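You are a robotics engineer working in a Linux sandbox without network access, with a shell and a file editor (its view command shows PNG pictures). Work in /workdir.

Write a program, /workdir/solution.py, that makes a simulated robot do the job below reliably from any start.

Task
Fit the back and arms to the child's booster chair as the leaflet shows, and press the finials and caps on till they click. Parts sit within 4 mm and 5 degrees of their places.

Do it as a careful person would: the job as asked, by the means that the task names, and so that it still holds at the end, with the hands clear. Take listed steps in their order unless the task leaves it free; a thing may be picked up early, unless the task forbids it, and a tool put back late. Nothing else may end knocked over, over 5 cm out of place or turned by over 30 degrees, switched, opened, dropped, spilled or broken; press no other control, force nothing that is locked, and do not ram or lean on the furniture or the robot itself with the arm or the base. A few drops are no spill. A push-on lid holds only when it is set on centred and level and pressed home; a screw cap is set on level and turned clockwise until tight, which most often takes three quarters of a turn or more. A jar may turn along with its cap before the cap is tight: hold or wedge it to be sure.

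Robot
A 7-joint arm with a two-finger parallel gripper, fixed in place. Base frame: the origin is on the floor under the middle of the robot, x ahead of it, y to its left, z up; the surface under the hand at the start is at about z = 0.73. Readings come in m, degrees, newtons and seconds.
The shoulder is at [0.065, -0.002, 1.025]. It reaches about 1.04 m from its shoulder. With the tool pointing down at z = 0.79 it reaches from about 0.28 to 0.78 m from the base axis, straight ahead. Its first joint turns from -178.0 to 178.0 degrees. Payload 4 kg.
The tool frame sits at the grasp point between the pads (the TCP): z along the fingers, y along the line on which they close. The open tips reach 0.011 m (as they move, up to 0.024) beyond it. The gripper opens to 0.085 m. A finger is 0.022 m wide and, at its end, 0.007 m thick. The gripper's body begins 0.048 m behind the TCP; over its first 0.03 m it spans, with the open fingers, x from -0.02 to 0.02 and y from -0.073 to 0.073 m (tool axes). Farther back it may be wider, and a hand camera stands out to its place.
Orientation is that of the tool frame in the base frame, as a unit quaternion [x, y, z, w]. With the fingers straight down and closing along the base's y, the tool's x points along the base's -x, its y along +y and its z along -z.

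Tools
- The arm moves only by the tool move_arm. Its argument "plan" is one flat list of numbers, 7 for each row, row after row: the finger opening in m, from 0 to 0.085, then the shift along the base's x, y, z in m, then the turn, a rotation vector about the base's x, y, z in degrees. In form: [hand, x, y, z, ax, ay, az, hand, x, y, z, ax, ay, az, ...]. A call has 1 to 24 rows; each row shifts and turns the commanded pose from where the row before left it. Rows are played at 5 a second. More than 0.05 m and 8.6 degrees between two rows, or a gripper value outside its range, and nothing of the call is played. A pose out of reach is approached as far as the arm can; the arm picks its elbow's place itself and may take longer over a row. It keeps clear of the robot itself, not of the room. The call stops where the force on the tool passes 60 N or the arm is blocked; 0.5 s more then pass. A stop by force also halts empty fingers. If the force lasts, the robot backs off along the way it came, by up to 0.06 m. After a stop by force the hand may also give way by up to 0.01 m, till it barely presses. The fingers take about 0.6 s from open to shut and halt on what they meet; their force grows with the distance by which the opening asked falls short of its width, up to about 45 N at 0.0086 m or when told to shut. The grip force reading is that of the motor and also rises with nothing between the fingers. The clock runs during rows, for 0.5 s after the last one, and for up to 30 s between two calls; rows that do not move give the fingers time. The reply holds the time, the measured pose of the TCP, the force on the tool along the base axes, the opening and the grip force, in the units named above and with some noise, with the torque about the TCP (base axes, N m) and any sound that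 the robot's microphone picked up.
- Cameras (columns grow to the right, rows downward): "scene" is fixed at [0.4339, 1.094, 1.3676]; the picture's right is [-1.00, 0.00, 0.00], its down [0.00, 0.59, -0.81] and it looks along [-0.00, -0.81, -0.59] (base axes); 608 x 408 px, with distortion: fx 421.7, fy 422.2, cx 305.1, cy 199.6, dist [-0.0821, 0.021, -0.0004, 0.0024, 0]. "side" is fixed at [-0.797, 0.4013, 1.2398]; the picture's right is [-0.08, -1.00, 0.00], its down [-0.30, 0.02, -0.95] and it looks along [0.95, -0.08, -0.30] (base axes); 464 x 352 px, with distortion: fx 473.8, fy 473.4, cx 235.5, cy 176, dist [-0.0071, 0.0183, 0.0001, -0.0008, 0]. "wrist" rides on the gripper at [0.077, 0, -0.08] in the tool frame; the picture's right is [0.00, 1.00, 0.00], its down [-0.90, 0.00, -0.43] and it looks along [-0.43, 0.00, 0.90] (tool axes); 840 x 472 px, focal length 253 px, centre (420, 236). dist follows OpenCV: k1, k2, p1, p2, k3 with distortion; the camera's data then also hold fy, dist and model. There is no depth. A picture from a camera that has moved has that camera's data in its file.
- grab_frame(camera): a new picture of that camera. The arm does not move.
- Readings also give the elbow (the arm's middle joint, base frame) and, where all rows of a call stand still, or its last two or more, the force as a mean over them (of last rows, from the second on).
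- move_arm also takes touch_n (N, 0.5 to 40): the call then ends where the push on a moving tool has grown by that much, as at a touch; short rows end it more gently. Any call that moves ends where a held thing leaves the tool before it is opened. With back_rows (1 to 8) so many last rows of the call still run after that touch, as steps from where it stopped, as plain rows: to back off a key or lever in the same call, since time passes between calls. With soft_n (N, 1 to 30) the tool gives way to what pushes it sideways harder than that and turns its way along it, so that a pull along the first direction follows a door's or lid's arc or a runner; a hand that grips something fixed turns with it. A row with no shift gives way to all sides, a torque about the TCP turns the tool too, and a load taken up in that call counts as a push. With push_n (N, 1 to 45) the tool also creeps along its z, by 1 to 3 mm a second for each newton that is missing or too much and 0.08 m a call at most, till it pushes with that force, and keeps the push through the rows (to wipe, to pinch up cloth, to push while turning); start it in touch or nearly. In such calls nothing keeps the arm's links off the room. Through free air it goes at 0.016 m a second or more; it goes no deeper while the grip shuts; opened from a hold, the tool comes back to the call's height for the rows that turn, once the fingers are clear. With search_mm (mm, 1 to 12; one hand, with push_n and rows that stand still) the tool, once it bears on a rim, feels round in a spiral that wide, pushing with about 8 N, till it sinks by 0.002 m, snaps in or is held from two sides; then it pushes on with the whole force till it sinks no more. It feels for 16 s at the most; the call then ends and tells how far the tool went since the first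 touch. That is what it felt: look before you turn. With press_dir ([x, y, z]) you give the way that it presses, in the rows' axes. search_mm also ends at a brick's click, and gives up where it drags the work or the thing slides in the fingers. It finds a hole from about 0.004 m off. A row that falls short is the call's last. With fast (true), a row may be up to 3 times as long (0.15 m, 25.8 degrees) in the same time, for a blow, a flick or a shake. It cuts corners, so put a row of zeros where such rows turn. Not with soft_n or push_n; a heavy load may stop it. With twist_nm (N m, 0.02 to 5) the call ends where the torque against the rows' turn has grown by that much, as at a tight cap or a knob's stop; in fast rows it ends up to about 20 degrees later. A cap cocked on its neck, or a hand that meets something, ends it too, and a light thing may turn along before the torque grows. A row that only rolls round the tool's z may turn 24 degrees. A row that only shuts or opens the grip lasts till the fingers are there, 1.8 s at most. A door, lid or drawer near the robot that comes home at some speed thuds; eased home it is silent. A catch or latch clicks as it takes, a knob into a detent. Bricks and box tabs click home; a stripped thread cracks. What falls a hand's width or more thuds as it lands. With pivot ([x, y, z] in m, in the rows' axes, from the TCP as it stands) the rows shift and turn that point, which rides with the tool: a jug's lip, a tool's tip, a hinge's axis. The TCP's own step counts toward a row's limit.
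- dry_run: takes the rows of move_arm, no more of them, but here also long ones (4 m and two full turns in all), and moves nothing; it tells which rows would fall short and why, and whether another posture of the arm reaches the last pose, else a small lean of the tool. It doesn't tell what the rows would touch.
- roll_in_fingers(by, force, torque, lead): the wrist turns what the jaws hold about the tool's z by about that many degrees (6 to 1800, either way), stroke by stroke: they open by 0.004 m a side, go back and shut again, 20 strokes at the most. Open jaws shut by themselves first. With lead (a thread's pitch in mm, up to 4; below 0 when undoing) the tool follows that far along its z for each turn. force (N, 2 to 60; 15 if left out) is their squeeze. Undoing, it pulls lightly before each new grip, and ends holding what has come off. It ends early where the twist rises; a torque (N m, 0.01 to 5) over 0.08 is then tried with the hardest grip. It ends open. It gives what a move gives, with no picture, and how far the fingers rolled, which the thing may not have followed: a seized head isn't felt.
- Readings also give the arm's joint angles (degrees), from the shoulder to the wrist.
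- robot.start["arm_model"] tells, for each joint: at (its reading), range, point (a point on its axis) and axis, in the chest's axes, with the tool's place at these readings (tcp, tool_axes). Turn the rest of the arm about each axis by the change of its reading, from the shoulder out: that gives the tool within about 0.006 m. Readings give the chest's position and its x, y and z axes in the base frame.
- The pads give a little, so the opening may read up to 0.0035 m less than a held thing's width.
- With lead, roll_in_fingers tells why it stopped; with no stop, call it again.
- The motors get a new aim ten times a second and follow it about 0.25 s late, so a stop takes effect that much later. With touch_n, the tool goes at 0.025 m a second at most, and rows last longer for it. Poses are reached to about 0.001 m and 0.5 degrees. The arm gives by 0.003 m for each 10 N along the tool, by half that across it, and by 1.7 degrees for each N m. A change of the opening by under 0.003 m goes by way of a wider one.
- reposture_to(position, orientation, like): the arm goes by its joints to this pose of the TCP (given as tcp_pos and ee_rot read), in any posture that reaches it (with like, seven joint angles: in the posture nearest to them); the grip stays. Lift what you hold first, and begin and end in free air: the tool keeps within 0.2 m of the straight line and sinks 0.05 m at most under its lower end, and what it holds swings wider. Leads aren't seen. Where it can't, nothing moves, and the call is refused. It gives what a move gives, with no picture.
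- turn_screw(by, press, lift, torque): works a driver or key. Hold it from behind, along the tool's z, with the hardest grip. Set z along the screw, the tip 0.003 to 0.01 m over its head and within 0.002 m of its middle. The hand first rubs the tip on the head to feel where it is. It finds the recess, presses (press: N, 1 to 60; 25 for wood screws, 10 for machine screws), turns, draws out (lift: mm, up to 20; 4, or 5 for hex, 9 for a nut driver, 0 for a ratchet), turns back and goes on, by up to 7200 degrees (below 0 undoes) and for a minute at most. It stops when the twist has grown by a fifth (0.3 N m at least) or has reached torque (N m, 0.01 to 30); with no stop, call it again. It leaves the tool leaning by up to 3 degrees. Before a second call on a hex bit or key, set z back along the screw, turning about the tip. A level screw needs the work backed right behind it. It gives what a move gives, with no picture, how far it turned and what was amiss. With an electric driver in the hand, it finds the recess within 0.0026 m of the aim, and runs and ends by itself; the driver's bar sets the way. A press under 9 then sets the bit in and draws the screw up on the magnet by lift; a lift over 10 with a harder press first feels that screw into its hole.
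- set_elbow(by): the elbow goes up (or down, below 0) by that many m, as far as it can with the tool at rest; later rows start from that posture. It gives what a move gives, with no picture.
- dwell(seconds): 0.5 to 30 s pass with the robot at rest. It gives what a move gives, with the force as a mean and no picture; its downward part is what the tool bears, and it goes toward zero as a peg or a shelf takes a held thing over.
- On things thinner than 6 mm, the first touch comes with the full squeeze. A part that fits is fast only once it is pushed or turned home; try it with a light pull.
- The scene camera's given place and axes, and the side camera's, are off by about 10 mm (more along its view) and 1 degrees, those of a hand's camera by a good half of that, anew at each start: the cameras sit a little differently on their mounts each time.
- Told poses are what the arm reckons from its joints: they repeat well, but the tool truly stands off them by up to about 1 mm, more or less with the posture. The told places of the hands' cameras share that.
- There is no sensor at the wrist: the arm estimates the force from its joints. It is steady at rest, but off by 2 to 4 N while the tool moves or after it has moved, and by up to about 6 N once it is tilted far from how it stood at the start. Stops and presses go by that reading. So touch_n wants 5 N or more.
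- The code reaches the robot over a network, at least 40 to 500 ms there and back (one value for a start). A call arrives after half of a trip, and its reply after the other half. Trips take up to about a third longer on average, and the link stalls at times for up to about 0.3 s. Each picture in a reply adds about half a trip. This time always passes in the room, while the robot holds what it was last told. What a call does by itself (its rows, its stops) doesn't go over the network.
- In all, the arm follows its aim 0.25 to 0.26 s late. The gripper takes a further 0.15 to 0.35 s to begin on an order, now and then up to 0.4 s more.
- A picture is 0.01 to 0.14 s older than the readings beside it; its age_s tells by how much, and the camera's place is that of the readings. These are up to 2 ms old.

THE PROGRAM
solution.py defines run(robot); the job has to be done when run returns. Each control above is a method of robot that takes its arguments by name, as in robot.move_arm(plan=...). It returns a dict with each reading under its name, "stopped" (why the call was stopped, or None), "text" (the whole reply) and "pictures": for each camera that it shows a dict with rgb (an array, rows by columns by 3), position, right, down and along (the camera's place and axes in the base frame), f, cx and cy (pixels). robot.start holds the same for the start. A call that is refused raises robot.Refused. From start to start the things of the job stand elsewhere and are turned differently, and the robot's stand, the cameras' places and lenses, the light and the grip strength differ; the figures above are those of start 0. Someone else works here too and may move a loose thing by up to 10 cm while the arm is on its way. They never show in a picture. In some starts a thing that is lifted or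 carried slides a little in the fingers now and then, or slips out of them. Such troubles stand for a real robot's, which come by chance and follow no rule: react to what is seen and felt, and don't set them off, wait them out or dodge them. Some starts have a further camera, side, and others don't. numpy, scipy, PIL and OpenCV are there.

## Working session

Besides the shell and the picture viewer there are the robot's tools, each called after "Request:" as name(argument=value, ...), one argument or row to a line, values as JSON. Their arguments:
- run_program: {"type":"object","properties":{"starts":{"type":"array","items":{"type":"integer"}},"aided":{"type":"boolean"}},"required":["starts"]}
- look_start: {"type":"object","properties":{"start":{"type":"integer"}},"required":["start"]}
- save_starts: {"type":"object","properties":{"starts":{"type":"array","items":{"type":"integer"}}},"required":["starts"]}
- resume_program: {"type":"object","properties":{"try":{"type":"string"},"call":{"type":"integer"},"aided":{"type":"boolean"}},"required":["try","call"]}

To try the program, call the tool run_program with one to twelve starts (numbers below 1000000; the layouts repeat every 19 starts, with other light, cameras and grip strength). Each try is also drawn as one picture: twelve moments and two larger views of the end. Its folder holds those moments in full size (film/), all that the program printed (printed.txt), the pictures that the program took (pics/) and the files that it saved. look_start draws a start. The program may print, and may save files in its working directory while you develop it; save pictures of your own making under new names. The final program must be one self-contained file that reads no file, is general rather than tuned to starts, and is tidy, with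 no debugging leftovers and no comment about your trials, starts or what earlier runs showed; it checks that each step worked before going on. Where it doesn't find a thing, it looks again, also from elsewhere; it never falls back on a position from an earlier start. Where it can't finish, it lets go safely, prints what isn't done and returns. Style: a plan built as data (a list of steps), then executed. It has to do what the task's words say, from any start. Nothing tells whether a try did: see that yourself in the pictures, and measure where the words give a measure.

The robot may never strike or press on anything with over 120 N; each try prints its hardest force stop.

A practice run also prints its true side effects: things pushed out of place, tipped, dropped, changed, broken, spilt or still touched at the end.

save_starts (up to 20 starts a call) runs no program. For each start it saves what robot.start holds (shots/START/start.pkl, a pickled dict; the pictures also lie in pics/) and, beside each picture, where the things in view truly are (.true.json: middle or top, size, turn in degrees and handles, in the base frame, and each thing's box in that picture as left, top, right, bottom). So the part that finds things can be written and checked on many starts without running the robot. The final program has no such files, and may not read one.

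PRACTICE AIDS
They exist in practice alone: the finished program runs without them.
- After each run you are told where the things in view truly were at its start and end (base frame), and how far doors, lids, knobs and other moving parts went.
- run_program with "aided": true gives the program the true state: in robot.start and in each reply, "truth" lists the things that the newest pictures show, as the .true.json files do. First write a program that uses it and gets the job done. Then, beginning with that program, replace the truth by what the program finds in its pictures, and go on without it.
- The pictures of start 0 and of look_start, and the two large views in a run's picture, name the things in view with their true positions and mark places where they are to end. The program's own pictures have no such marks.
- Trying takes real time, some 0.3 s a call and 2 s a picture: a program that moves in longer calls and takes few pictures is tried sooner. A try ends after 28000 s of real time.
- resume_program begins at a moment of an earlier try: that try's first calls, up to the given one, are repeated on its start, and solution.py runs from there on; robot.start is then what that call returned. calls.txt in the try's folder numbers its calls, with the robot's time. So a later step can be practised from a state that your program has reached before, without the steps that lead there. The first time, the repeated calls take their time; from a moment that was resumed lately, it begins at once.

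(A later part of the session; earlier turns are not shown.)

```bash
cd /workdir; cat src/d_view.py src/e_arm.py
```

```text
# --------------------------------------------------------------------------- pictures

class View:
    """A picture with its colours relative to the table's wood, and its camera; body is what hides a part of it, as balls."""

    def __init__(self, picture, mount=np.zeros(6), body=None):
        axes = np.column_stack([picture["right"], picture["down"], picture["along"]])
        self.told = Pose(picture["position"], Rotation.from_matrix(axes).as_matrix())
        self.pose = self.told.nudged(mount)
        self.focal = np.array([picture["f"], picture.get("fy", picture["f"])], float)
        self.middle = np.array([picture["cx"], picture["cy"]], float) - 0.5
        self.dist = np.array(picture["dist"], float) if "dist" in picture else None
        rgb = cv2.GaussianBlur(np.asarray(picture["rgb"], np.float32), (0, 0), 0.8)
        self.colour = rgb / self.wood(rgb[::4, ::4].reshape(-1, 3))
        self.slopes = [cv2.Sobel(np.log(self.colour + 0.15), cv2.CV_32F, *d, ksize=1) / 2 for d in ((1, 0), (0, 1))]
        self.free = np.ones(rgb.shape[:2], np.float32)
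        if body is not None:
            balls = body + [0, 0, 0, 0.001 if mount.any() else 0.005]
            balls = balls[np.linalg.norm(balls[:, :3] - self.pose.p, axis=1) > balls[:, 3] + 0.02]
            self.free = cv2.resize((self.depths(balls) > 1).astype(np.float32), rgb.shape[1::-1])

    @staticmethod
    def wood(colours):
        r, g, b = (colours + 4).T
        orange = (r > 50) & (r > 1.4 * b) & (r > 1.1 * g) & (r < 1.8 * g) & (g > 1.1 * b)
        return np.median(colours[orange] if orange.sum() > 50 else colours, axis=0).astype(np.float32) + 1

    def pixels(self, points):
        c = self.pose.local(points)
        xy = c[..., :2] / np.maximum(c[..., 2:], 1e-3)
        if self.dist is not None:
            k1, k2, p1, p2, k3 = self.dist
            x, y = xy[..., 0], xy[..., 1]
            r2 = np.minimum(x * x + y * y, 1.5)
            xy = xy * (1 + r2 * (k1 + r2 * (k2 + r2 * k3)))[..., None] + np.stack(
                [2 * p1 * x * y + p2 * (r2 + 2 * x * x), p1 * (r2 + 2 * y * y) + 2 * p2 * x * y], -1)
        return xy * self.focal + self.middle

    def rays(self, pixels):
        xy = (np.asarray(pixels, float) - self.middle) / self.focal
        return np.concatenate([xy, np.ones(xy.shape[:-1] + (1,))], -1) @ self.pose.R.T

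    def depths(self, balls):
        """For every fourth pixel, how far off the nearest of the balls is."""
        grid = np.stack(np.meshgrid(*[np.arange(1.5, n, 4) for n in self.free.shape[::-1]]), -1)
        to = (balls[:, :3] - self.pose.p).astype(np.float32)
        grazing = np.sqrt(np.maximum(dot(to, to) - balls[:, 3] ** 2, 1e-9)).astype(np.float32)
        return np.array([np.where(along > grazing, along, 9).min(1) for along in (row @ to.T for row in np.float32(unit(self.rays(grid))))])

    @staticmethod
    def sample(image, pixels, outside=cv2.BORDER_CONSTANT):
        flat = np.clip(pixels, -1e4, 1e4).reshape(-1, 2).astype(np.float32)
        grid = np.concatenate([flat, np.zeros((512 - len(flat) % 512, 2), np.float32)]).reshape(-1, 512, 2)
        values = cv2.remap(image, grid, None, cv2.INTER_LINEAR, borderMode=outside)
        return values.reshape((-1,) + image.shape[2:])[:len(flat)].reshape(pixels.shape[:-1] + image.shape[2:])

    def shows(self, pixels):
        return self.sample(self.free, pixels) > 0.99

    def colours(self, points, depths=None):
        """The log colours of these places; NaN where they are out of sight, or farther off than depths."""
        pixels = self.pixels(points)
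        shown = self.shows(pixels)
        if depths is not None:
            shown &= norm(points - self.pose.p) < self.sample(depths, (pixels - 1.5) / 4)
        return np.where(shown[..., None], np.log((self.sample(self.colour, pixels) + 0.15) / 1.15), np.nan)

    def outline(self, kind, pose, hidden, floor):
        """The points of a part's outline that are in sight, with their normals, tints and pixels."""
        points, normals, tints = kind.edges(pose.local(self.pose.p))
        points, normals = pose(points), normals @ pose.R.T
        pixels = self.pixels(points)
        keep = np.zeros(len(points), bool)
        keep[np.unique(np.round(pixels / 2), axis=0, return_index=True)[1]] = True
        keep &= self.shows(pixels) & (points[:, 2] > floor)
        if hidden is not None and len(hidden):
            keep &= ~behind(hidden, self.pose.p, points)
        return points[keep], normals[keep], tints[keep], pixels[keep]

    def fall(self, places, normals, tints, shade):
        """How fast the tint falls off outward at places beside each outline point; by shade, any edge counts too."""
        (right, down), (x, y) = (self.sample(slope, places) for slope in self.slopes), unit((normals @ self.pose.R)[:, :2]).T[..., None, None]
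        over, along = right * x + down * y, right * y - down * x
        fall = np.maximum(-dot(over, tints[:, None]), 0) + shade * np.maximum(abs(over @ LIGHT) - abs(along @ LIGHT), 0)
        return fall * self.shows(places)

    def rate(self, kind, pose, others, hidden, shade):
        """For other poses close to this one, how clear an edge lies under each outline point (0 to 1)."""
        points, normals, tints, _ = self.outline(kind, pose, hidden, 0.0)
        moved = np.einsum("oij,pj->poi", others.R, pose.local(points)) + others.p
        return np.clip(self.fall(self.pixels(moved), normals, tints, shade) / 0.07, 0, 1)

    def match(self, kind, pose, reach, hidden, floor, shade):
        """Looks across the outline of a part for its edges.

        Gives for each outline point in sight its place, the pixels that it moves for a step along each
        base axis, the pixels to the edge found, how clear that edge is (0 to 1) and the pixels searched."""
        points, normals, tints, pixels = self.outline(kind, pose, hidden, floor)
        across = (normals @ self.pose.R)[:, :2]
        scale = self.focal[0] / self.pose.local(points)[:, 2] / np.maximum(norm(across), 0.2)
        span, steps = np.clip(reach * scale, 2.0, 20.0), np.linspace(-1, 1, 33)
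        fall = self.fall(pixels[:, None] + unit(across)[:, None] * np.outer(span, steps)[..., None], normals, tints, shade)
        peak = (fall[:, 1:-1] >= fall[:, :-2]) & (fall[:, 1:-1] > fall[:, 2:])
        best = (np.minimum(fall[:, 1:-1], 0.25) * peak * (1 - 0.6 * steps[1:-1] ** 2)).argmax(1)
        a, b, c = (fall[np.arange(len(fall)), best + i] for i in range(3))
        offset = (steps[best + 1] + np.clip((c - a) / np.maximum(4 * b - 2 * a - 2 * c, 1e-6), -0.5, 0.5) / 16) * span
        clear = np.clip((b - 0.02) / 0.05, 0, 1) * peak[np.arange(len(fall)), best]
        return points, normals * scale[:, None], offset, clear, span


class Fit:
    """The pose at which a part's outline lies on the edges in some views.

    doubt is how far the guess may be off along and about the axes of frame (m, degrees), by default
    the part's own; with mount, the camera's place on the hand is put right as well."""

    def __init__(self, kind, guess, views, doubt, reach=0.006, hidden=None, floor=0.0, mount=None, frame=None, shade=0.0):
        self.pose, self.frame, self.mount = guess, frame or guess, mount
        place = self.frame.inverse() * guess
        doubt = np.r_[doubt, np.zeros(6) if mount is None else [0.006] * 3 + [0.7] * 3]
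        moved = np.r_[np.zeros(6), np.zeros(6) if mount is None else mount]
        for reach in (*np.geomspace(reach, 0.0012, 5), 0.0012):
            found = [self.rows(kind, view, reach, hidden, floor, shade) for view in views]
            rows, offset, clear, span = (np.concatenate(column) for column in zip(*found))
            upright = np.minimum(abs(rows[:, :3] @ self.frame.R[2]) * MM, 1.0) ** 2
            rows, prior = rows * doubt, moved / np.where(doubt > 0, doubt, 1)
            step, left = np.zeros(12), offset
            for width in (1.0, 0.5, 0.3, 0.25):
                weight = clear / (1 + (left / (width * span)) ** 2) ** 2
                info = rows.T @ (rows * weight[:, None]) + np.eye(12)
                step = np.linalg.solve(info, rows.T @ (weight * offset) - prior)
                left = offset - rows @ step
            moved = moved + step * doubt
            self.frame = self.frame.nudged(step[:6] * doubt[:6])
            self.pose = self.frame * place
            if mount is not None:
                self.mount = moved[6:]
                for view in views:
                    view.pose = view.told.nudged(self.mount)
        self.count, found = len(left), clear * (abs(left) < np.maximum(0.5 * span, 1.0))
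        self.support = found.sum() / max(self.count, 20)
        self.ends = found @ upright / (upright.sum() + 2)
        self.spread = np.sqrt(np.diag(np.linalg.inv(info)))[:6] * doubt[:6]

    def rows(self, kind, view, *how):
        points, push, *rest = view.match(kind, self.pose, *how)
        rows = [np.hstack([push @ frame.R, np.radians(np.cross(points - frame.p, push)) @ frame.R]) * sign
                for frame, sign in ((self.frame, 1), (view.pose, -1))]
        return np.hstack(rows), *rest


class Chart:
    """What some views show on level planes, on a square grid; hidden are the balls that they cannot see through."""

    def __init__(self, views, middle, half, cell, hidden=None):
        self.views, self.cell, self.corner, self.layers = views, cell, np.asarray(middle[:2], float) - half, {}
        self.depths = [None if hidden is None else cv2.erode(view.depths(hidden), np.ones((2, 2))) for view in views]
        steps = np.arange(int(2 * half / cell) + 1) * cell
        self.xy = np.stack(np.meshgrid(steps, steps), -1) + self.corner

    def points(self, z):
        return np.dstack([self.xy, np.full(self.xy.shape[:2], z)])

    def read(self, grid, points):
        return View.sample(grid, (points[..., :2] - self.corner) / self.cell, cv2.BORDER_REPLICATE)

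    def stack(self, points):
        return np.array([view.colours(points, depths) for view, depths in zip(self.views, self.depths)], np.float32)

    def layer(self, z):
        """The median over the views; the table's colour where none shows anything."""
        key = round(z / 0.004)
        if key not in self.layers:
            stack = np.sort(self.stack(self.points(z)), axis=0)
            count = np.isfinite(stack).sum(0, keepdims=True)
            middle = sum(np.take_along_axis(stack, np.maximum(i, 0), 0)[0] for i in ((count - 1) // 2, count // 2)) / 2
            self.layers[key] = np.nan_to_num(middle)
        return self.layers[key]

    def search(self, signs, period, z, allowed=True, most=4):
        """The level poses at height z where the signs show best, as (score up to 1, pose)."""
        pad = int(max(norm(outer[:2]) for _, outer, _ in signs) / self.cell) + 2
        size, planes = len(self.xy), {}

        def shifted(point, tint, R):
            key = (round(point[2] / 0.004), *tint)
            if key not in planes:
                planes[key] = np.pad(self.layer(z + point[2]) @ tint.astype(np.float32), pad, "edge")
            x, y = pad + np.round((R @ point)[:2] / self.cell).astype(int)
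            return planes[key][y:y + size, x:x + size]

        best, yaws = np.zeros((size, size), np.float32), np.zeros((size, size))
        for yaw in np.arange(0, max(period, 1), 4.0):
            R = turn([0, 0, yaw])
            score = sum(np.clip(shifted(a, tint, R) - shifted(b, tint, R), -0.5, 1) for a, b, tint in signs) / len(signs)
            yaws[score > best] = yaw
            best = np.maximum(best, score)
        best, found = best * allowed, []
        while len(found) < most and best.max() > 0.3:
            at = np.unravel_index(cv2.GaussianBlur(best, (3, 3), 0).argmax(), best.shape)
            found.append((float(best[at]), Pose.flat(at_height(self.xy[at], z), yaws[at])))
            best[np.linalg.norm(self.xy - self.xy[at], axis=-1) < 0.02] = 0
        return found

    def climb(self, signs, pose):
        """The pose near this one, level or sloping, at which the signs of a long thing show best, as (score, pose)."""
        inner, outer, tints = map(np.array, zip(*signs))
        points, random = np.pad([inner, outer], ((0, 0), (0, 0), (0, 1))).reshape(-1, 4), np.random.default_rng(0)
        least = np.array([0.0015, 0.0006, 0.001, 0, 0.6, 0.4])
        steps = random.normal(size=(400, 6)) * least * [16, 8, 10, 0, 20, 10]
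        for _ in range(7):
            poses = pose * Pose(steps[:, :3], Rotation.from_rotvec(steps[:, 3:], degrees=True).as_matrix())
            inside, outside = np.split(self.stack(poses.carry(points)[..., :3]), 2, axis=2)
            scores = np.nan_to_num(np.tanh(dot(inside - outside, tints)), nan=0.25).mean((0, 2))
            order = np.argsort(-scores)[:20]
            best = steps[order]
            steps = best.mean(0) + random.normal(size=(150, 20)) @ (best - best.mean(0)) / 4 + random.normal(size=(150, 6)) * least
        return scores[order[0]], poses[order[0]]


# --------------------------------------------------------------------------- the arm

class Kinematics:
    """The arm as shoulder, elbow and wrist, with the elbow straight up."""

    def __init__(self, start):
        model = start["arm_model"]
        points = np.array(model["point"]) + start["chest position"]
        self.shoulder = at_height(points[0], points[1][2])
        self.upper = norm(points[3] - points[1])
        self.fore = norm(points[5] - points[3])
        self.tool = norm(np.array(model["tcp"]) + start["chest position"] - points[5])

    def outward(self, p):
        return bearing(p - self.shoulder)

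    def polar(self, pose):
        """A tool pose as bearing and radius from the shoulder, height, yaw from that bearing, pitch and roll."""
        yaw, roll, pitch = Rotation.from_matrix(pose.R @ DOWN).as_euler("ZXY", degrees=True)
        out = self.outward(pose.p)
        return np.array([out, apart(pose.p, self.shoulder), pose.p[2], wrap(yaw - out), -pitch, -roll])

    def pose(self, polar):
        out, radius, z, yaw, pitch, roll = np.array(polar, float).T
        place = at_height(self.shoulder, 0) + radius[..., None] * heading(out)
        return Pose(place, hand(out + yaw, pitch, roll)).raised(z)

    def wrist(self, pose):
        return pose.p - self.tool * pose.R[..., 2] - self.shoulder

    def joints(self, pose):
        z, w, a, b = pose.R[..., 2], self.wrist(pose), self.upper, self.fore
        bend = np.arccos(np.clip((dot(w, w) - a * a - b * b) / (2 * a * b), -1, 1))
        lift = np.arctan2(norm(w[..., :2]), w[..., 2]) - np.arctan2(b * np.sin(bend), a + b * np.cos(bend))
        out, left, slope = heading(bearing(w)), heading(bearing(w) + 90), (lift + bend)[..., None]
        along, under = np.sin(slope) * out + np.cos(slope) * UP, np.cos(slope) * out - np.sin(slope) * UP
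        swivel = np.arctan2(-dot(z, left), dot(z, under))
        hinge = np.cos(swivel)[..., None] * left + np.sin(swivel)[..., None] * under
        spin = np.arctan2(dot(pose.R[..., 0], hinge), -dot(pose.R[..., 1], hinge))
        tilt = np.arccos(np.clip(dot(z, along), -1, 1))
        return np.array([bearing(w), *np.degrees([lift, 0 * lift, bend, swivel, tilt, spin])])

    def slack(self, pose):
        """How far the pose is from the nearest limit: 1 or more is easy, under 0 is not to be tried."""
        q, spare = self.joints(pose), self.upper + self.fore - 0.008 - norm(self.wrist(pose))
        return np.min([spare / 0.03, (138 - q[3]) / 10, (q[5] - 12) / 12, (112 - q[5]) / 8,
                       (100 - abs(q[4])) / 30, (174 - abs(q[6])) / 15], axis=0)


class Arm:
    """Straight moves of the tool, with the commanded pose (aim) kept in step with the robot's."""

    def __init__(self, robot):
        self.robot, self.kin, self.reply = robot, Kinematics(robot.start), robot.start
        self.aim, self.opening, self.clicks, self.held_by = self.pose, min(self.gap, 0.085), 0, None

    @property
    def pose(self):
        return Pose(self.reply["tcp_pos"], Rotation.from_quat(self.reply["ee_rot"]).as_matrix())

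    @property
    def force(self):
        return np.array(self.reply.get("mean force", self.reply["force"]), float)

    @property
    def gap(self):
        return self.reply["finger_gap"]

    def play(self, rows, **options):
        """Plays rows of (shift, turn); gives why it stopped early, or None."""
        for i in range(0, len(rows), 24):
            plan = [float(v) for row in rows[i:i + 24] for v in (self.opening, *row)]
            self.reply = self.robot.move_arm(plan=plan, **options)
            self.clicks += any(line.startswith("heard") and ("snap" in line or "click" in line) for line in self.reply["text"].splitlines())
            stop = self.reply["stopped"] or next((key for key in self.reply if key.startswith("out of reach")), None)
            if stop:
                self.aim = self.pose
            if self.held_by and self.gap < 0.003:
                self.held_by = None
                raise Slipped("the part slipped out of the fingers")
            if stop:
                return stop
        return None

    def rows_through(self, poses, step, swing):
        rows = []
        for pose in poses:
            shift, rotation = pose.p - self.aim.p, turn_between(self.aim.R, pose.R)
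            count = int(max(1, np.ceil(norm(shift) / step), np.ceil(norm(rotation) / swing)))
            rows += [np.r_[shift, rotation] / count] * count
            self.aim = pose
        return rows

    def move(self, *poses, step=0.049):
        stop = self.play(self.rows_through(poses, step, 8.5))
        if stop:
            raise Trouble(f"a move ended early ({stop})")

    def rise(self, height):
        """Goes straight up, as far as the arm reaches."""
        self.play(self.rows_through([self.aim.raised(height)], 0.02, 8.5))

    def feel(self, *poses, newtons=8.0, step=0.004):
        """Moves slowly through the poses; True if it touched something on the way."""
        return self.play(self.rows_through(poses, step, 2.0), touch_n=newtons) is not None

    def grip(self, opening):
        self.opening, self.held_by = float(opening), None
        self.play([np.zeros(6)])

    def picture(self, camera="wrist"):
        return self.robot.grab_frame(camera=camera)["pictures"][camera]

    def raise_elbow(self):
        """Brings the elbow back up if it has wandered to one side."""
        left = heading(bearing(self.kin.wrist(self.pose)) + 90)
        if abs((self.reply["elbow"] - self.kin.shoulder) @ left) > 0.08:
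            self.reply = self.robot.set_elbow(by=0.15)
            self.aim = self.pose

    def face(self, outward):
        """Draws the hand in, swings it to that side and only there unwinds the joints."""
        now = self.kin.polar(self.aim)
        self.move(self.kin.pose([now[0], 0.33, 1.07, *now[3:]]))
        self.raise_elbow()
        self.move(*self.kin.pose([[now[0] + a, 0.33, 1.07, *now[3:]] for a in np.linspace(0, wrap(outward - now[0]), 6)]))
        pose = self.kin.pose([outward, 0.33, 1.07, 0, 0, 0])
        self.reply = self.robot.reposture_to(position=pose.p.tolist(), like=self.kin.joints(pose).tolist(),
                                             orientation=Rotation.from_matrix(pose.R).as_quat().tolist())
        self.aim = self.pose if self.reply["stopped"] else pose
```

```bash
cd /workdir; cat src/f_world.py
```

```text
# --------------------------------------------------------------------------- what is where

SLIDE = np.array([0.006, 0.006, 0, 0, 0, 3.0])
SETTLED = np.array([0.004, 0.004, 0.0007, 0.15, 0.15, 2.0])
LEANING = np.array([0.0003, 0.0003, 0.0005, 1.0, 1.0, 0])
SEATED = np.array([0.002, 0.002, 0.001, 1.5, 1.5, 1.5])
FALLEN = np.array([0.004, 0.004, 0.003, 3.0, 3.0, 3.0])
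ROLLED = np.array([0.004, 0.004, 0.0007, 0, 0, 15.0])


class Thing:
    """A part; one that sits in or on a host moves with it. An unsure one is to be looked at closely."""

    def __init__(self, kind, pose, host=None):
        self.kind, self.fitted, self.unsure = kind, False, False
        self.put(pose, host)

    def put(self, pose, host=None):
        self.host, self.place = host, host.pose.inverse() * pose if host else pose

    @property
    def pose(self):
        return self.host.pose * self.place if self.host else self.place

    @property
    def balls(self):
        return self.pose.carry(self.kind.balls)

    @property
    def middle(self):
        return self.pose(self.kind.middle)

    @property
    def stands(self):
        """Whether it is a turned part on end, which a spin leaves alike."""
        return self.kind.round and abs(self.pose.R[2, 2]) > 0.7

    def bounds(self, margin=0.0):
        balls = self.balls
        return (balls[:, :3] - balls[:, 3:]).min(0) - margin, (balls[:, :3] + balls[:, 3:]).max(0) + margin

    def distance(self, points):
        return self.kind.distance(self.pose.local(points))


class Assembly:
    """A host with the parts that stand on it, as one shape in its axes; of the loose pegs in the rack, only the feet."""

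    def __init__(self, host, parts):
        self.members, self.found = [(host.kind, Pose())] + [(part.kind, part.place) for part in parts], {}
        self.height = 0.04 if host.kind is RACK else np.inf

    def edges(self, eye):
        key = next((seen for seen in self.found if norm(eye - seen) < 0.02), tuple(eye))
        if key not in self.found:
            found = []
            for kind, place in self.members:
                points, normals, tints = kind.edges(place.local(eye))
                others = [at.carry(other.balls) for other, at in self.members[1:] if at is not place] + [np.zeros((0, 4))]
                points = place(points)
                keep = ~behind(np.vstack(others), eye, points) & ((not kind.grips) | (points[:, 2] > 0.002)) & (points[:, 2] < self.height)
                found.append((points[keep], normals[keep] @ place.R.T, tints[keep]))
            self.found[key] = [np.vstack(column) for column in zip(*found)]
        return self.found[key]


def disc(radius):
    return cv2.getStructuringElement(cv2.MORPH_ELLIPSE, (2 * radius + 1,) * 2)


class Ground:
    """The table: its edges, the low clutter on it, and what stands in the way beyond the work."""

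    def __init__(self, views, things, shoulder):
        seat = things[0].pose.p
        self.chart = chart = Chart(views, seat, 0.7, 0.004)
        stack, middle = chart.stack(chart.points(TABLE)), chart.layer(TABLE + 0.01)
        known = np.min([t.distance(chart.points(TABLE + 0.005)) for t in things], axis=0)
        pale, offset = np.where(stack.mean(-1) > -0.9, stack @ PALE, np.inf).min(0), chart.xy - seat[:2]
        seen = np.isfinite(pale)
        pale = np.clip(pale - np.median(pale[seen & (norm(offset) < 0.25)]), 0, 0.3) * (known > 0.02)

        def border(angle, cells):
            """The sharpest end of the wood across this direction, as (sharpness, angle, distance)."""
            bins = np.clip(offset[cells] @ heading(angle)[:2] / chart.cell + 0.5, 0, 170).astype(int)
            profile = np.bincount(bins, pale[cells], 171) / (np.bincount(bins, minlength=171) + 5)
            step = np.correlate(profile, np.array([-1, -1, -1, -3, -3, -3, 3, 3, 3, 1, 1, 1]) / 12)[20:]
            return step.max(), angle, (step.argmax() + 25.5) * chart.cell

        near = seen & (norm(offset) < 0.5)
        _, facing, depth = max(border(bearing(shoulder - seat) + a, near) for a in np.arange(-50, 50, 1.0))
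        inland, walled = depth - offset @ heading(facing)[:2], np.full(pale.shape, 1.0)
        strip = seen & (inland > 0.01) & (inland < 0.4)
        for side in (-90, 90):
            _, angle, length = border(facing + side, strip)
            within = length - offset @ heading(angle)[:2]
            if (pale[strip & (within < -0.01)] > 0.1).mean() > 0.85:
                walled = np.minimum(walled, within)
        on_table, shade = (inland > 0.01) & (walled > 0.01) & (known > 0.012), middle.mean(-1)
        dark = shade - cv2.medianBlur(np.uint8(np.clip(100 * shade + 128, 0, 255)), 75) / 100 + 1.28 < -0.3
        clutter = self.patches(on_table & dark & (abs(middle @ RED - 0.17) < 0.12) & (pale < 0.29), 2, 0.012) & (known > 0.022)
        foreign = self.patches(on_table & seen & (pale > 0.17) & (shade > -0.5) & (inland > 0.1) & ~clutter, 6, 0.008)
        out = chart.xy - shoulder[:2]
        radius, sector, begins = norm(out), (bearing(out) + 180).astype(int), np.full(361, np.inf)
        np.minimum.at(begins, sector[foreign], radius[foreign])
        self.clutter, self.wall = self.signed(clutter), np.minimum(walled, self.signed(radius >= begins[sector])).astype(np.float32)
        self.edge = np.minimum(inland, self.wall).astype(np.float32)

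    def patches(self, cells, spur, area):
        """The large patches that these cells form, with gaps filled in and specks and spurs left out."""
        cells, filled = cells.astype(np.uint8), np.zeros(cells.shape, np.uint8)
        for operation, radius in ((cv2.MORPH_OPEN, 1), (cv2.MORPH_CLOSE, 7), (cv2.MORPH_OPEN, spur)):
            cells = cv2.morphologyEx(cells, operation, disc(radius))
        for contour in cv2.findContours(cells, cv2.RETR_EXTERNAL, cv2.CHAIN_APPROX_SIMPLE)[0]:
            if cv2.contourArea(contour) * self.chart.cell ** 2 > area:
                cv2.fillPoly(filled, [contour], 1)
        return filled > 0

    def signed(self, cells):
        """Distance to these cells, below zero within them."""
        outside, inside = (cv2.distanceTransform(m.astype(np.uint8), cv2.DIST_L2, 5) for m in (~cells, cells))
        return (np.minimum(outside, 250) - inside - np.sign(outside - inside) / 2) * np.float32(self.chart.cell)

    def distance(self, points):
        wall, clutter = (self.chart.read(grid, points) for grid in (self.wall, self.clutter))
        height = points[..., 2] - TABLE
        return np.min([wall, height, np.hypot(np.maximum(clutter, 0), np.maximum(height - 0.02, 0))], axis=0)

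    def inland(self, points):
        """How far these places are from the table's edge and from clutter."""
        return np.minimum(self.chart.read(self.edge, points), self.chart.read(self.clutter, points))


class World:
    """What is known of the table and the things on it; while it is tidy, all parts lie as they were laid out."""

    def __init__(self):
        self.forget()

    def forget(self):
        self.things, self.mirages, self.mount, self.tidy = [], [], np.zeros(6), True
        self.seat = self.rack = self.ground = self.lost_at = None

    def all(self, kind):
        return [t for t in self.things if t.kind is kind]

    def guests(self, host):
        return [t for t in self.things if t.host is host]

    def spare(self, kind=None):
        """The parts that are still to be fitted."""
        return [t for t in self.things if t.kind.grips and not t.fitted and kind in (None, t.kind)]

    def standing_at(self, pose):
        return next((t for t in self.things if t.kind.grips and norm(t.pose.p - pose.p) < 0.008), None)

    @contextmanager
    def imagining(self, things):
        self.things += things
        try:
            yield
        finally:
            self.things = [t for t in self.things if t not in things]

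    def gaps(self, balls, gaps, ignoring):
        points = balls[..., :3]
        for thing in self.things:
            if thing not in ignoring:
                low, high = thing.bounds(0.09)
                near = ((points > low) & (points < high)).all(-1)
                gaps[near] = np.minimum(gaps[near], thing.distance(points[near]))
        return np.minimum((gaps - balls[..., 3]).min(-1), 0.04)

    def clearance(self, balls, ignoring=()):
        """The least gap between the balls (last axis but one) and anything else."""
        return self.gaps(balls, self.ground.distance(balls[..., :3]), ignoring)

    def room(self, balls, ignoring=()):
        """The same for balls that lie on the table, with its edge counted in."""
        return self.gaps(balls, self.ground.inland(balls[..., :3]), ignoring)

    def floor(self, points):
        """The height of the table, the rack or the seat under these places."""
        heights = np.full(points.shape[:-1], TABLE)
        for thing, slab in ((self.rack, RACK.solids[0]), (self.seat, PLANK), (self.seat, CUSHION)):
            over = (abs(thing.pose.local(points) - slab.middle)[..., :2] < slab.half[:2] + 0.002).all(-1)
            heights[over] = thing.pose.p[2] + slab.middle[2] + slab.half[2] + 0.001
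        return heights

    def hiders(self, *ignoring):
        return np.vstack([t.balls for t in self.things if t not in ignoring] + [np.zeros((0, 4))])

    def fit(self, thing, views, doubt=None, reach=0.006, shade=None):
        """Unless told otherwise, a loose thing may have slid, and one that stands in a hole may lean."""
        kind, pose = thing.kind, thing.pose
        doubt = (LEANING if thing.host else SLIDE) if doubt is None else doubt
        shade = 0.5 * (kind in PEGS and thing.host is not self.rack) if shade is None else shade
        sunk = kind in PEGS and thing.host is not None
        return Fit(kind, pose, views, doubt * np.r_[np.ones(5), not thing.stands], reach, self.hiders(thing, thing.host),
                   pose.p[2] + 0.002 if sunk else 0.0, frame=pose if thing.host else Pose(thing.middle), shade=shade)

    def fit_host(self, host, views, doubt=SLIDE, reach=0.005, ignoring=()):
        """The pose of the seat or the rack, by the parts on it as well."""
        parts = [t for t in self.guests(host) if t not in ignoring]
        return Fit(Assembly(host, parts), host.pose, views, doubt, reach, self.hiders(host, *parts))

    def find_seat(self, chart):
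        fits = []
        for _, cushion in chart.search(*SEAT.rests[0][:2], SEAT_TOP, most=2):
            for quarter in range(4):
                guess = cushion.nudged([0, 0, 0, 0, 0, 90 * quarter]).nudged([0, 0.018, 0, 0, 0, 0])
                fits.append(Fit(SEAT, guess, chart.views, 2 * SLIDE, 0.012, mount=None if self.mount.any() else self.mount))
                for view in chart.views:
                    view.pose = view.told.nudged(self.mount)
        best = max(fits, key=lambda fit: fit.support, default=None)
        if best is None or best.support < 0.5:
            return False
        if self.seat is None:
            self.seat = Thing(SEAT, best.pose)
            self.things.append(self.seat)
        self.seat.put(best.pose)
        return True

    def calibrate(self, views):
        """Puts the wrist camera's place right, so that all views agree on the seat."""
        for reach in (0.015, 0.005):
            fit = Fit(SEAT, self.seat.pose, views, 2 * SLIDE, reach, mount=self.mount)
            self.mount = fit.mount
            self.seat.put(fit.pose)
        return fit.support > 0.6

    def find_rack(self, chart):
        """Finds the rack by its holes and the pegs that still stand in them."""
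        if self.rack is None:
            self.rack = Thing(RACK, Pose())
            self.things += [self.rack] + [Thing(kind, place, self.rack) for kind, place in RACK_HOLES]
        before, fits = self.rack.pose, []
        signs = rack_signs([self.standing_at(before * place) for _, place in RACK_HOLES])
        for _, guess in [(0, before)] + chart.search(signs, 360, RACK_TOP, self.seat.distance(chart.points(RACK_TOP)) > 0.03, 3):
            self.rack.put(guess)
            fits.append(self.fit_host(self.rack, chart.views, reach=0.008))
        best = max(fits, key=lambda fit: (fit.support - 0.35) * fit.count)
        self.rack.put(best.pose if best.support > 0.35 else before)
        return best.support > 0.35

    def settle(self, thing, views):
        """Slides a loose thing, or leans one that stands in a hole, to where the views show it best; gives the score."""
        kind, pose, steps = thing.kind, thing.pose, np.linspace(-1, 1, 15)
        x, y, yaw = (v.ravel() for v in np.meshgrid(steps, steps, (0,) if thing.host or kind in KNOBS or thing.stands else (-3, -1.5, 0, 1.5, 3)))
        if thing.host:
            moves, pivot = Pose(np.zeros((len(x), 3)), hand(0, 4.5 * x, 4.5 * y) @ DOWN), Pose(pose.p - 0.01 * UP)
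        else:
            moves, pivot = Pose.flat(np.column_stack([x, y, 0 * x]) * 0.014, yaw), Pose(thing.middle)
        poses, hidden = pivot * moves * (pivot.inverse() * pose), self.hiders(thing, thing.host)
        clear = np.vstack([view.rate(kind, pose, poses, hidden, 0.0) for view in views])
        scores = clear.sum(0) / (len(clear) + 20)
        thing.put(poses[scores.argmax()], thing.host)
        return scores.max()

    def vacant(self, points, gap):
        return (np.min([t.distance(points) for t in self.things], axis=0) > gap) & (self.ground.chart.read(self.ground.edge, points) > -0.02)

    def free_holes(self, kind, exact=False):
        """The places in the rack and on the seat that would take a part of this kind, as (host, pose)."""
        takers = [kind] if exact or kind not in PEGS else PEGS if kind is SPINDLE else [BACK_POST, ARM_POST]
        places = [(host, host.pose * place) for host, holes in ((self.rack, RACK_HOLES), (self.seat, CHAIR))
                  for other, place in holes if other in takers]
        return [(host, pose) for host, pose in places if not self.standing_at(pose)]

    def find_loose(self, kind, chart):
        """One more part of this kind that lies on the table as it should; None if there is none."""
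        places, rest = chart.points(TABLE + 0.012), kind.rests[0]
        allowed = self.vacant(places, 0.008) & (self.ground.inland(places) > -0.012)
        things = [Thing(kind, pose) for _, guess in chart.search(rest.signs, rest.period, TABLE, allowed, 16 if kind in KNOBS else 8)
                  for pose in rest.ways(guess)]
        things.sort(key=lambda thing: -self.settle(thing, chart.views))
        best = max((self.fit(thing, chart.views, reach=0.003) for thing in things[:3]), key=lambda fit: fit.support, default=None)
        return Thing(kind, best.pose) if best and best.support > 0.68 else None

    def knob_landings(self, kind, rest, chart):
        """Where the chart may show a knob that rests so, on the table, the rack or the seat."""
        found = []
        for z in (TABLE, RACK_TOP, SEAT_TOP, CUSHION_TOP):
            places = chart.points(z + 0.01)
            allowed = self.vacant(places, 0.003) & (abs(self.floor(places) - z) < 0.005) & (self.ground.inland(places) > -0.012)
            found += [Thing(kind, pose * rest.pose) for _, pose in chart.search(rest.signs, 0, z, allowed, 10)]
        found.sort(key=lambda thing: -self.settle(thing, chart.views))
        return [Thing(kind, way) for thing in found[:3] for way in rest.ways(thing.pose * rest.pose.inverse())]

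    def landings(self, kind, rest, chart):
        """Where the chart may show a long part that rests so, at any height and slope."""
        found, best = [], []
        for z in np.linspace(TABLE, CUSHION_TOP, 6):
            places = chart.points(z + 0.01)
            found += [chart.climb(rest.signs, pose) for _, pose in chart.search(rest.signs, rest.period, z, self.vacant(places, 0.0), 4)]
        for _, pose in sorted(found, key=lambda f: -f[0]):
            if self.vacant((pose * rest.pose)(kind.balls[:, :3]), 0.0).mean() > 0.7 and all(norm(pose.p - b.p) > 0.015 for b in best):
                best.append(pose)
        things = [Thing(kind, way) for pose in best[:5] for way in rest.ways(pose)]
        things.sort(key=lambda thing: -self.settle(thing, chart.views))
        return things[:4] + [self.slid(thing, chart.views) for thing in things[:4]]

    def standings(self, kind, views, near):
        """Where the views may show a peg that stands on its end near this place."""
        def stood(p):
            return Pose(at_height(p, self.floor(p[None])[0] - 0.001 - kind.solids[0].z[0]))

        steps = np.linspace(-0.056, 0.056, 5)
        things = [Thing(kind, stood(near + [x, y, 0])) for x in steps for y in steps]
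        things.sort(key=lambda thing: -self.settle(thing, views))
        return [Thing(kind, stood(thing.pose.p)) for thing in things if self.vacant(thing.middle, 0.008)][:2]

    def slid(self, thing, views):
        """A long thing like this one, at the place along its length where its ends show best."""
        pose = self.fit(thing, views, FALLEN, 0.004, 0.5).pose
        way, hidden = pose.R[:, 2 if thing.kind.round else 0], self.hiders()
        poses = [pose.shifted(way * length) for length in np.arange(-0.1, 0.1, 0.005)]
        clear = [np.concatenate([view.match(thing.kind, pose, 0.002, hidden, 0.0, 0.0)[3] for view in views]) for pose in poses]
        return Thing(thing.kind, poses[np.argmax([(found - 0.45).sum() for found in clear])])

    def mirage(self, kind, pose):
        """Whether a close look has already shown that there is no such part at this pose."""
        return any(other.kind is kind and norm(other.middle - pose(kind.middle)) < 0.025 for other in self.mirages)

    def find_fallen(self, kind, views, middle, half, least):
        """One more part of this kind near the middle, however it has come to rest; None if none has the least support."""
        chart = Chart(views, middle, half, 0.004, self.hiders() * [1, 1, 1, 0.9])
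        things = [Thing(kind, pose, host) for host, pose in self.free_holes(kind) if apart(pose.p, middle) < half]
        for thing in things:
            self.settle(thing, chart.views)
        if kind in PEGS and self.lost_at is not None and apart(self.lost_at, middle) < half:
            things += self.standings(kind, views, self.lost_at)
        for rest in kind.rests:
            things += (self.knob_landings if kind in KNOBS else self.landings)(kind, rest, chart)
        fits = [self.fit(thing, chart.views, None if thing.host else ROLLED if kind in KNOBS else FALLEN, 0.004, 0.5) for thing in things]
        self.debug = list(zip(things, fits))
        found = [(fit, thing) for fit, thing in zip(fits, things) if fit.support > least and not self.mirage(kind, fit.pose)]
        if not found:
            return None
        fit, thing = max(found, key=lambda f: max((f[0].support - 0.55) * f[0].count, f[0].support - 0.55))
        thing.put(fit.pose, thing.host)
        thing.unsure = True
        return thing

    def missing(self):
        kinds = [kind for kind, _ in CHAIR]
        return [kind for kind in (RAIL, ARMREST, FINIAL, CAP, *PEGS) for _ in range(kinds.count(kind) - len(self.all(kind)))]

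    def take_stock(self, views):
        """Checks all that may have moved against these views, and looks for the parts that are missing."""
        chart = Chart(views, self.seat.pose.p, 0.52, 0.004)
        fit = self.fit(self.seat, views, 2 * SLIDE, 0.008)
        if fit.support > 0.6:
            self.seat.put(fit.pose)
        elif not self.find_seat(chart):
            raise Trouble("the seat was not found")
        self.find_rack(chart)
        for thing in self.spare():
            if thing.host in (None, self.rack, self.seat):
                self.settle(thing, views)
                fit = self.fit(thing, views, reach=0.003)
                thing.put(fit.pose, thing.host)
                if fit.support < (0.35 if thing.host else 0.6) and fit.count > 30:
                    self.things.remove(thing)
        for kind in self.missing():
            thing = self.find_loose(kind, chart) if self.tidy and kind not in PEGS else None
            self.things += filter(None, [thing or self.find_fallen(kind, views, self.seat.pose.p, 0.52, 0.45)])
```

```bash
cd /workdir; cat src/g_plan.py
```

```text
# --------------------------------------------------------------------------- choosing grasps and ways

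TIP_GAP = 0.0015
DETOURS = np.array([(reach * np.sin(a), reach * np.cos(a), rise) for rise in (0, 0.025, 0.06, 0.1, 0.15, 0.2, 0.26)
                    for reach, count in ((0, 1), (0.05, 8), (0.12, 8), (0.22, 8)) for a in np.arange(count) * np.pi / 4])[1:]


# A way to move a thing: where it lands, the tool in its axes before and after the fingers shut, and what it lands in.
Choice = namedtuple("Choice", "cost thing target grasp hold grip host", defaults=[None] * 6)
NO_WAY = Choice(np.inf)


def cheapest(choices):
    return min(choices, key=lambda choice: choice.cost, default=NO_WAY)


class Planner:
    """Weighs ways to handle things; with unrest it varies its grasps, so as not to repeat one that has failed."""

    def __init__(self, world, kin):
        self.world, self.kin, self.unrest, self.chance = world, kin, 0.0, np.random.default_rng(0)

    def strain(self, poses, rise):
        """How awkward these tool poses are for the arm, also when raised; infinite if out of reach."""
        slack = np.minimum(self.kin.slack(poses), self.kin.slack(poses.raised(rise)))
        strain = 3 * (1 - np.minimum(slack, 1)) ** 2 + (self.kin.joints(poses)[6] / 130) ** 2 + 9 * (1 + poses.R[..., 2, 2])
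        return np.where(slack > 0, strain, np.inf)

    def cost(self, poses, opening, rise, ignoring=(), wanted=True):
        """The strain, and how tight it is for the open hand on its way down to these poses."""
        cost, body = np.where(wanted, self.strain(poses, rise), np.inf), hand_balls(opening)
        body, fine = body[body[:, 2] < fingertip(opening) - 0.01], np.isfinite(cost)
        if fine.any():
            gaps = np.min([self.world.clearance(poses[fine].raised(dz).carry(body), ignoring) for dz in (0, 0.02, 0.04, 0.065)], 0)
            cost[fine] += np.where(gaps > 0.002, (np.maximum(0.01 - gaps, 0) / 0.003) ** 2, np.inf)
        return cost + self.unrest * (self.chance.random(cost.shape) - 0.5)

    def over_floor(self, poses, grip):
        """These tool poses, lifted till the fingertips clear what is under them."""
        tips = [[x, y, fingertip(grip.width), 0] for x in (-0.011, 0.011) for y in np.array([-0.5, 0.5]) * (grip.opening + 0.01)]
        tips = poses.carry(np.array(tips))[..., :3]
        lift = np.maximum((self.world.floor(tips) + TIP_GAP - tips[..., 2]).max(-1), 0)
        return poses.shifted(lift[..., None] * (UP - poses.R[..., 2, 1:2] * poses.R[..., 1]))

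    def picks(self, thing, rough=False):
        """The ways to take the thing as it lies: for each grip, their costs and the tool in the thing's axes."""
        if isinstance(thing.host, Arm):
            holds = gather([thing.place.inverse()])
            return [(thing.host.held_by, np.zeros(1), holds, holds)] * (rough or not thing.host.held_by.rough)
        picks = []
        for grip in thing.kind.grips:
            if rough or not grip.rough:
                aimed = thing.pose * thing.kind.spins[None] * grip.grasps[:, None]
                poses, slope = self.over_floor(aimed, grip), abs(aimed.R[..., 2, :])
                bite = slope @ [0.011, -grip.width / 2, fingertip(grip.width) - grip.depth] - (poses.p - aimed.p)[..., 2]
                costs = self.cost(poses, grip.opening, 0.05, wanted=(bite > 0.002) & (slope[..., 1] < 0.51))
                costs += grip.costs[:, None] + 40 * slope[..., 1] ** 2
                ways = np.nonzero(costs.min(1) < np.inf)[0]
                best = ways, costs[ways].argmin(1)
                grasps = thing.pose.inverse() * poses[best]
                holds = thing.kind.spins[best[1]] * grip.holds[ways]
                holds = holds.shifted((poses.p - aimed.p)[best] @ thing.pose.R)
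                picks += [(grip, costs[best], grasps, holds)] * bool(len(ways))
        return picks

    def choose(self, thing, picks, target, rise):
        """The best of the picks for setting the thing down at the target."""
        choices, spins = [], thing.kind.spins
        foot = target(np.vstack([thing.kind.balls[:4, :3] + 0.029 * UP, 0.009 * heading(np.arange(0, 360, 45))]))
        hiders = self.world.hiders(thing, self.world.seat) + [0, 0, 0, 0.002]
        for grip, costs, grasps, holds in picks:
            poses = target * spins[None] * holds[:, None]
            lifted = self.over_floor(poses, grip)
            level = (abs(poses.R[..., 2, 1]) < 0.27) & (norm(lifted.p - poses.p) < 0.006)
            costs = costs[:, None] + self.cost(lifted, grip.opening, rise, [thing], level) + 40 * poses.R[..., 2, 1] ** 2
            for at in zip(*np.nonzero(costs < costs.min() + 8)):
                costs[at] += 8 * behind(hiders, poses[at](CAMERA), foot).mean()
            way, spin = np.unravel_index(costs.argmin(), costs.shape)
            choices.append(Choice(costs.min(), thing, target * spins[spin], grasps[way], holds[way], grip))
        return cheapest(choices)

    def direct(self, thing, target):
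        """The best way to bring the thing straight to its place on the chair."""
        return self.choose(thing, self.picks(thing), target, thing.kind.stages[0])

    def pressing(self, thing):
        """The best pose of the shut fingers on top of the thing."""
        top = at_height(thing.middle, thing.pose(thing.kind.solids[0].top)[2])
        yaw, pitch = (v.ravel() for v in np.meshgrid(np.arange(-150, 151, 30), (0, 10, 20)))
        R = hand(self.kin.outward(top) + yaw, pitch)
        tools = Pose(top - fingertip(0.0) * R[..., 2], R)
        return tools[self.cost(tools, 0.0, 0.03, [thing]).argmin()]

    def free_spots(self, thing, rest):
        """Poses with room round them at which the thing may lie, the handiest first."""
        yaws = range(0, 360, 30) if rest.period else (0,)
        side, radius, yaw = (v.ravel() for v in np.meshgrid(np.arange(-60, 61, 3), np.arange(0.38, 0.69, 0.025), yaws))
        side = side + self.kin.outward(self.world.seat.pose.p)
        middle = rest.pose(thing.kind.middle) * [1, 1, 0]
        spots = Pose.flat(at_height(self.kin.shoulder, TABLE) + radius[:, None] * heading(side), side + yaw)
        poses = spots * rest.pose.shifted(-middle)
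        room = self.world.room(poses.carry(thing.kind.balls), [thing])
        costs = apart(spots.p, thing.middle) / 0.1 + (0.04 - room) / 0.005 + abs(radius - 0.55) / 0.1
        order = [i for i in np.argsort(costs) if room[i] > 0.012]
        while order:
            yield poses[order[0]]
            order = [i for i in order if apart(spots.p[i], spots.p[order[0]]) > 0.05 or yaw[i] != yaw[order[0]]]

    def parking(self, thing, picks, target):
        """The best way to set the thing down in the rack or on the table so that it can go on from there to the target."""
        choices, before, rack = [], (thing.pose, thing.host), self.world.rack
        holes = [pose for host, pose in self.world.free_holes(thing.kind, exact=True) if host is rack]
        for host, spots in [(rack, holes)] + [(None, self.free_spots(thing, rest)) for rest in thing.kind.rests[:2]]:
            tried = 0
            for spot in islice(spots, 60 * bool(picks)):
                choice = self.choose(thing, picks, spot, thing.kind.stages[0] if host else 0.03)
                if choice.cost < np.inf:
                    thing.put(spot, host)
                    onward = self.direct(thing, target).cost
                    thing.put(*before)
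                    choices.append(choice._replace(cost=choice.cost + min(onward, 40) + tried / 4, host=host))
                    tried += 1
                    if tried > min(4 * cheapest(choices).cost - 8, 30):
                        break
        return cheapest(choices)

    def viewpoints(self, point):
        """Tool poses from which the camera sees the point from all sides, each as near as there is room for."""
        body, hidden = hand_balls(0.0), self.world.hiders() * [1, 1, 1, 0.9]
        hidden = hidden[norm(hidden[:, :3] - point) > hidden[:, 3] + 0.005]
        far, steep, yaw, pitch = (v.ravel() for v in np.meshgrid((0.17, 0.23, 0.3), (42, 55, 68), range(-120, 121, 30), (0, 20, 40)))
        out, poses = self.kin.outward(point), []
        for side in out + np.array([180, 120, 60, 0, -60, -120]):
            eyes = point + far[:, None] * (np.cos(np.radians(steep))[:, None] * heading(side) + np.outer(np.sin(np.radians(steep)), UP))
            tools = Pose(eyes, hand(out + yaw, pitch)) * Pose(-CAMERA)
            rays = np.einsum("nij,ni->nj", tools.R, unit(point - eyes))
            right, down, along = (rays @ CAMERA_AXES).T
            costs = self.strain(tools, 0.0) + far / 0.02 + steep / 6 + (1 - along) * 6
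            wanted = (abs(right) < 1.2 * along) & (abs(down) < 0.7 * along) & np.isfinite(costs)
            wanted &= ~behind(body[norm(body[:, :3] - CAMERA) > body[:, 3] + 0.02] + [0, 0, 0, 0.008], CAMERA, CAMERA + rays)
            wanted &= ~behind(hidden, point, eyes)
            wanted[wanted] = self.world.clearance(tools[wanted].carry(body)) > 0.025
            poses += [tools[np.where(wanted, costs, np.inf).argmin()]] * bool(wanted.any())
        return poses

    def pulling(self, thing, length):
        """The best way to hook the thing and draw it this far toward the robot, or as far as there is room."""
        world, choices, inward = self.world, [], unit((self.kin.shoulder - thing.pose.p) * [1, 1, 0])
        others = [t for t in world.things if t is thing or (thing.kind is SEAT and t.host is None and t.kind.grips)]
        for hook in thing.kind.hooks:
            tool = thing.pose * hook
            outline = np.pad(thing.pose(thing.kind.solids[0].rim) * [1, 1, 0] + (TABLE + 0.008) * UP, ((0, 0), (0, 1)))
            for swerve in (0, 8, -8, 16, -16):
                way = -heading(bearing(tool.R[:, 0]) + swerve)
                if way @ inward > 0.6:
                    shifts = np.outer(np.arange(0, length / (way @ inward) + 0.005, 0.005), way)
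                    costs = self.cost(Pose.flat(shifts, 0 * shifts[:, 0]) * tool, HOOK_OPENING, 0.05, [thing])
                    outlines = outline + np.pad(shifts, ((0, 0), (0, 1)))[:, None]
                    room = world.gaps(outlines, np.ones(outlines.shape[:2]), others)
                    overhang = -world.ground.chart.read(world.ground.edge, outlines).min(1)
                    wanted = min(room[0], 0.006 if thing.kind is SEAT else 0.035)
                    free = np.cumprod(np.isfinite(costs) & (room >= wanted) & (overhang < 0.01)).sum()
                    if free > 2:
                        cost = costs[:free].max() + (swerve / 12) ** 2 + (len(shifts) - free) + 4 * (hook.p[2] < -0.01)
                        choices.append(Choice(cost, thing, thing.pose.shifted(shifts[free - 1]), hook))
        return cheapest(choices)

    def too_far(self):
        """How much nearer the seat has to be for the arm to reach all its places."""
        seat = self.world.seat.pose
        places = [(kind, place) for kind, place in CHAIR if not self.world.standing_at(seat * place)]
        for length in np.arange(0, 0.25, 0.005):
            nearer = seat.shifted(-length * heading(self.kin.outward(seat.p)))
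            tools = [(nearer * place * kind.spins[None] * kind.grips[0].holds[:, None], kind.stages[0]) for kind, place in places]
            if all(self.kin.slack(poses.raised(rise))[(poses.R[..., 2, 2] < -0.93)].max() > 0.15 for poses, rise in tools):
                return length
        return 0.0


class Route:
    """The quickest clear way for the hand (body, as balls) from start to goal, by up to two detour points.

    Its legs are straight in polar poses; rows are shorter where it is tight."""

    def __init__(self, world, kin, start, goal, body, ignoring=()):
        self.world, self.kin, self.body, self.ignoring = world, kin, body, ignoring
        self.ends = gather([start, goal])
        self.gaps, self.least = world.clearance(self.ends.carry(body), ignoring), min(0.0, *kin.slack(self.ends)) - 0.01
        first, last = kin.polar(start), kin.polar(goal)
        for self.margin in (0.016, 0.007):
            for stops in self.ways(first, last):
                legs = [self.leg(a, b) for a, b in zip(stops, stops[1:])]
                if all(legs):
                    self.rows = [pose for leg in legs for pose in leg + leg[-1:]][:-1]
                    return
        raise NoWay("there is no clear way")

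    def ways(self, first, last):
        """The stops of ways that look clear at a few places, the quickest first."""
        yield [first, last]
        a, b = self.detours(first), self.detours(last)
        out, home = (self.length(end, vias) + 1.5 * (np.arange(len(vias)) > 0) for end, vias in ((first, a), (last, b)))
        lengths = (out[:, None] + self.length(a[:, None], b[None]) + home).ravel()
        order = np.argsort(lengths)
        order = order[self.kin.slack(self.kin.pose((a[:, None] + b[None]).reshape(-1, 6)[order] / 2)) > self.least]
        for batch in range(0, min(len(order), 6000), 150):
            pairs = np.column_stack(np.unravel_index(order[batch:batch + 150], (len(a), len(b))))
            for i, j in pairs[self.looks_clear(a[pairs[:, 0]], b[pairs[:, 1]])]:
                yield [first] + [a[i]] * bool(i) + [b[j]] * bool(j) + [last]

    def detours(self, end):
        """One end of the way and the points round it; the hand may come upright there, and leans out where it must."""
        kin, vias = self.kin, end + np.pad(DETOURS * [np.degrees(1 / end[1]), 1, 1], ((0, 0), (0, 3)))
        if norm(end[4:]) > 24:
            vias = np.vstack([vias, vias * [1, 1, 1, 1, 0, 0]])
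        for _ in range(4):
            vias[norm(kin.wrist(kin.pose(vias))) > kin.upper + kin.fore - 0.015, 4:] += 7 * heading(end[3])[:2]
        return np.vstack([end, vias[self.looks_clear(np.tile(end, (len(vias), 1)), vias)]])

    def looks_clear(self, a, b):
        left = np.arange(len(a))
        for share in (0.5, 0.2, 0.8, 1.0, 0.35, 0.65, 0.1, 0.9):
            if len(left):
                left = left[self.room(a[left] + share * (b[left] - a[left])) >= 0]
        return left

    def room(self, polars):
        """The clearance at these poses; below zero where it is less than is wanted there."""
        poses = self.kin.pose(polars)
        wanted = np.minimum(self.margin, (self.gaps - 0.002 + 0.15 * norm(poses.p[:, None] - self.ends.p)).min(1))
        clear = self.world.clearance(poses.carry(self.body), self.ignoring)
        return np.where((clear >= wanted) & (self.kin.slack(poses) > self.least), np.maximum(clear, 0), -1)

    @staticmethod
    def length(a, b):
        """How many rows a leg takes at full speed."""
        d, radius = b - a, (a[..., 1] + b[..., 1]) / 2
        shift = np.hypot(np.radians(d[..., 0]) * radius, norm(d[..., 1:3]))
        return np.maximum(shift / 0.046, np.hypot(d[..., 0] + d[..., 3], norm(d[..., 4:])) / 8.0)

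    def leg(self, a, b):
        rows = self.length(a, b)
        shares = np.linspace(0, 1, int(5 * rows) + 2)
        clear = self.room(a + np.outer(shares, b - a))
        if clear.min() < 0:
            return None
        pace = np.cumsum(np.r_[0, np.maximum(1, 0.025 / np.maximum(clear[1:], 0.006))]) * shares[1] * rows
        shares = np.interp(np.linspace(0, pace[-1], int(pace[-1]) + 2)[1:], pace, shares)
        return list(self.kin.pose(a + np.outer(shares, b - a)))
```

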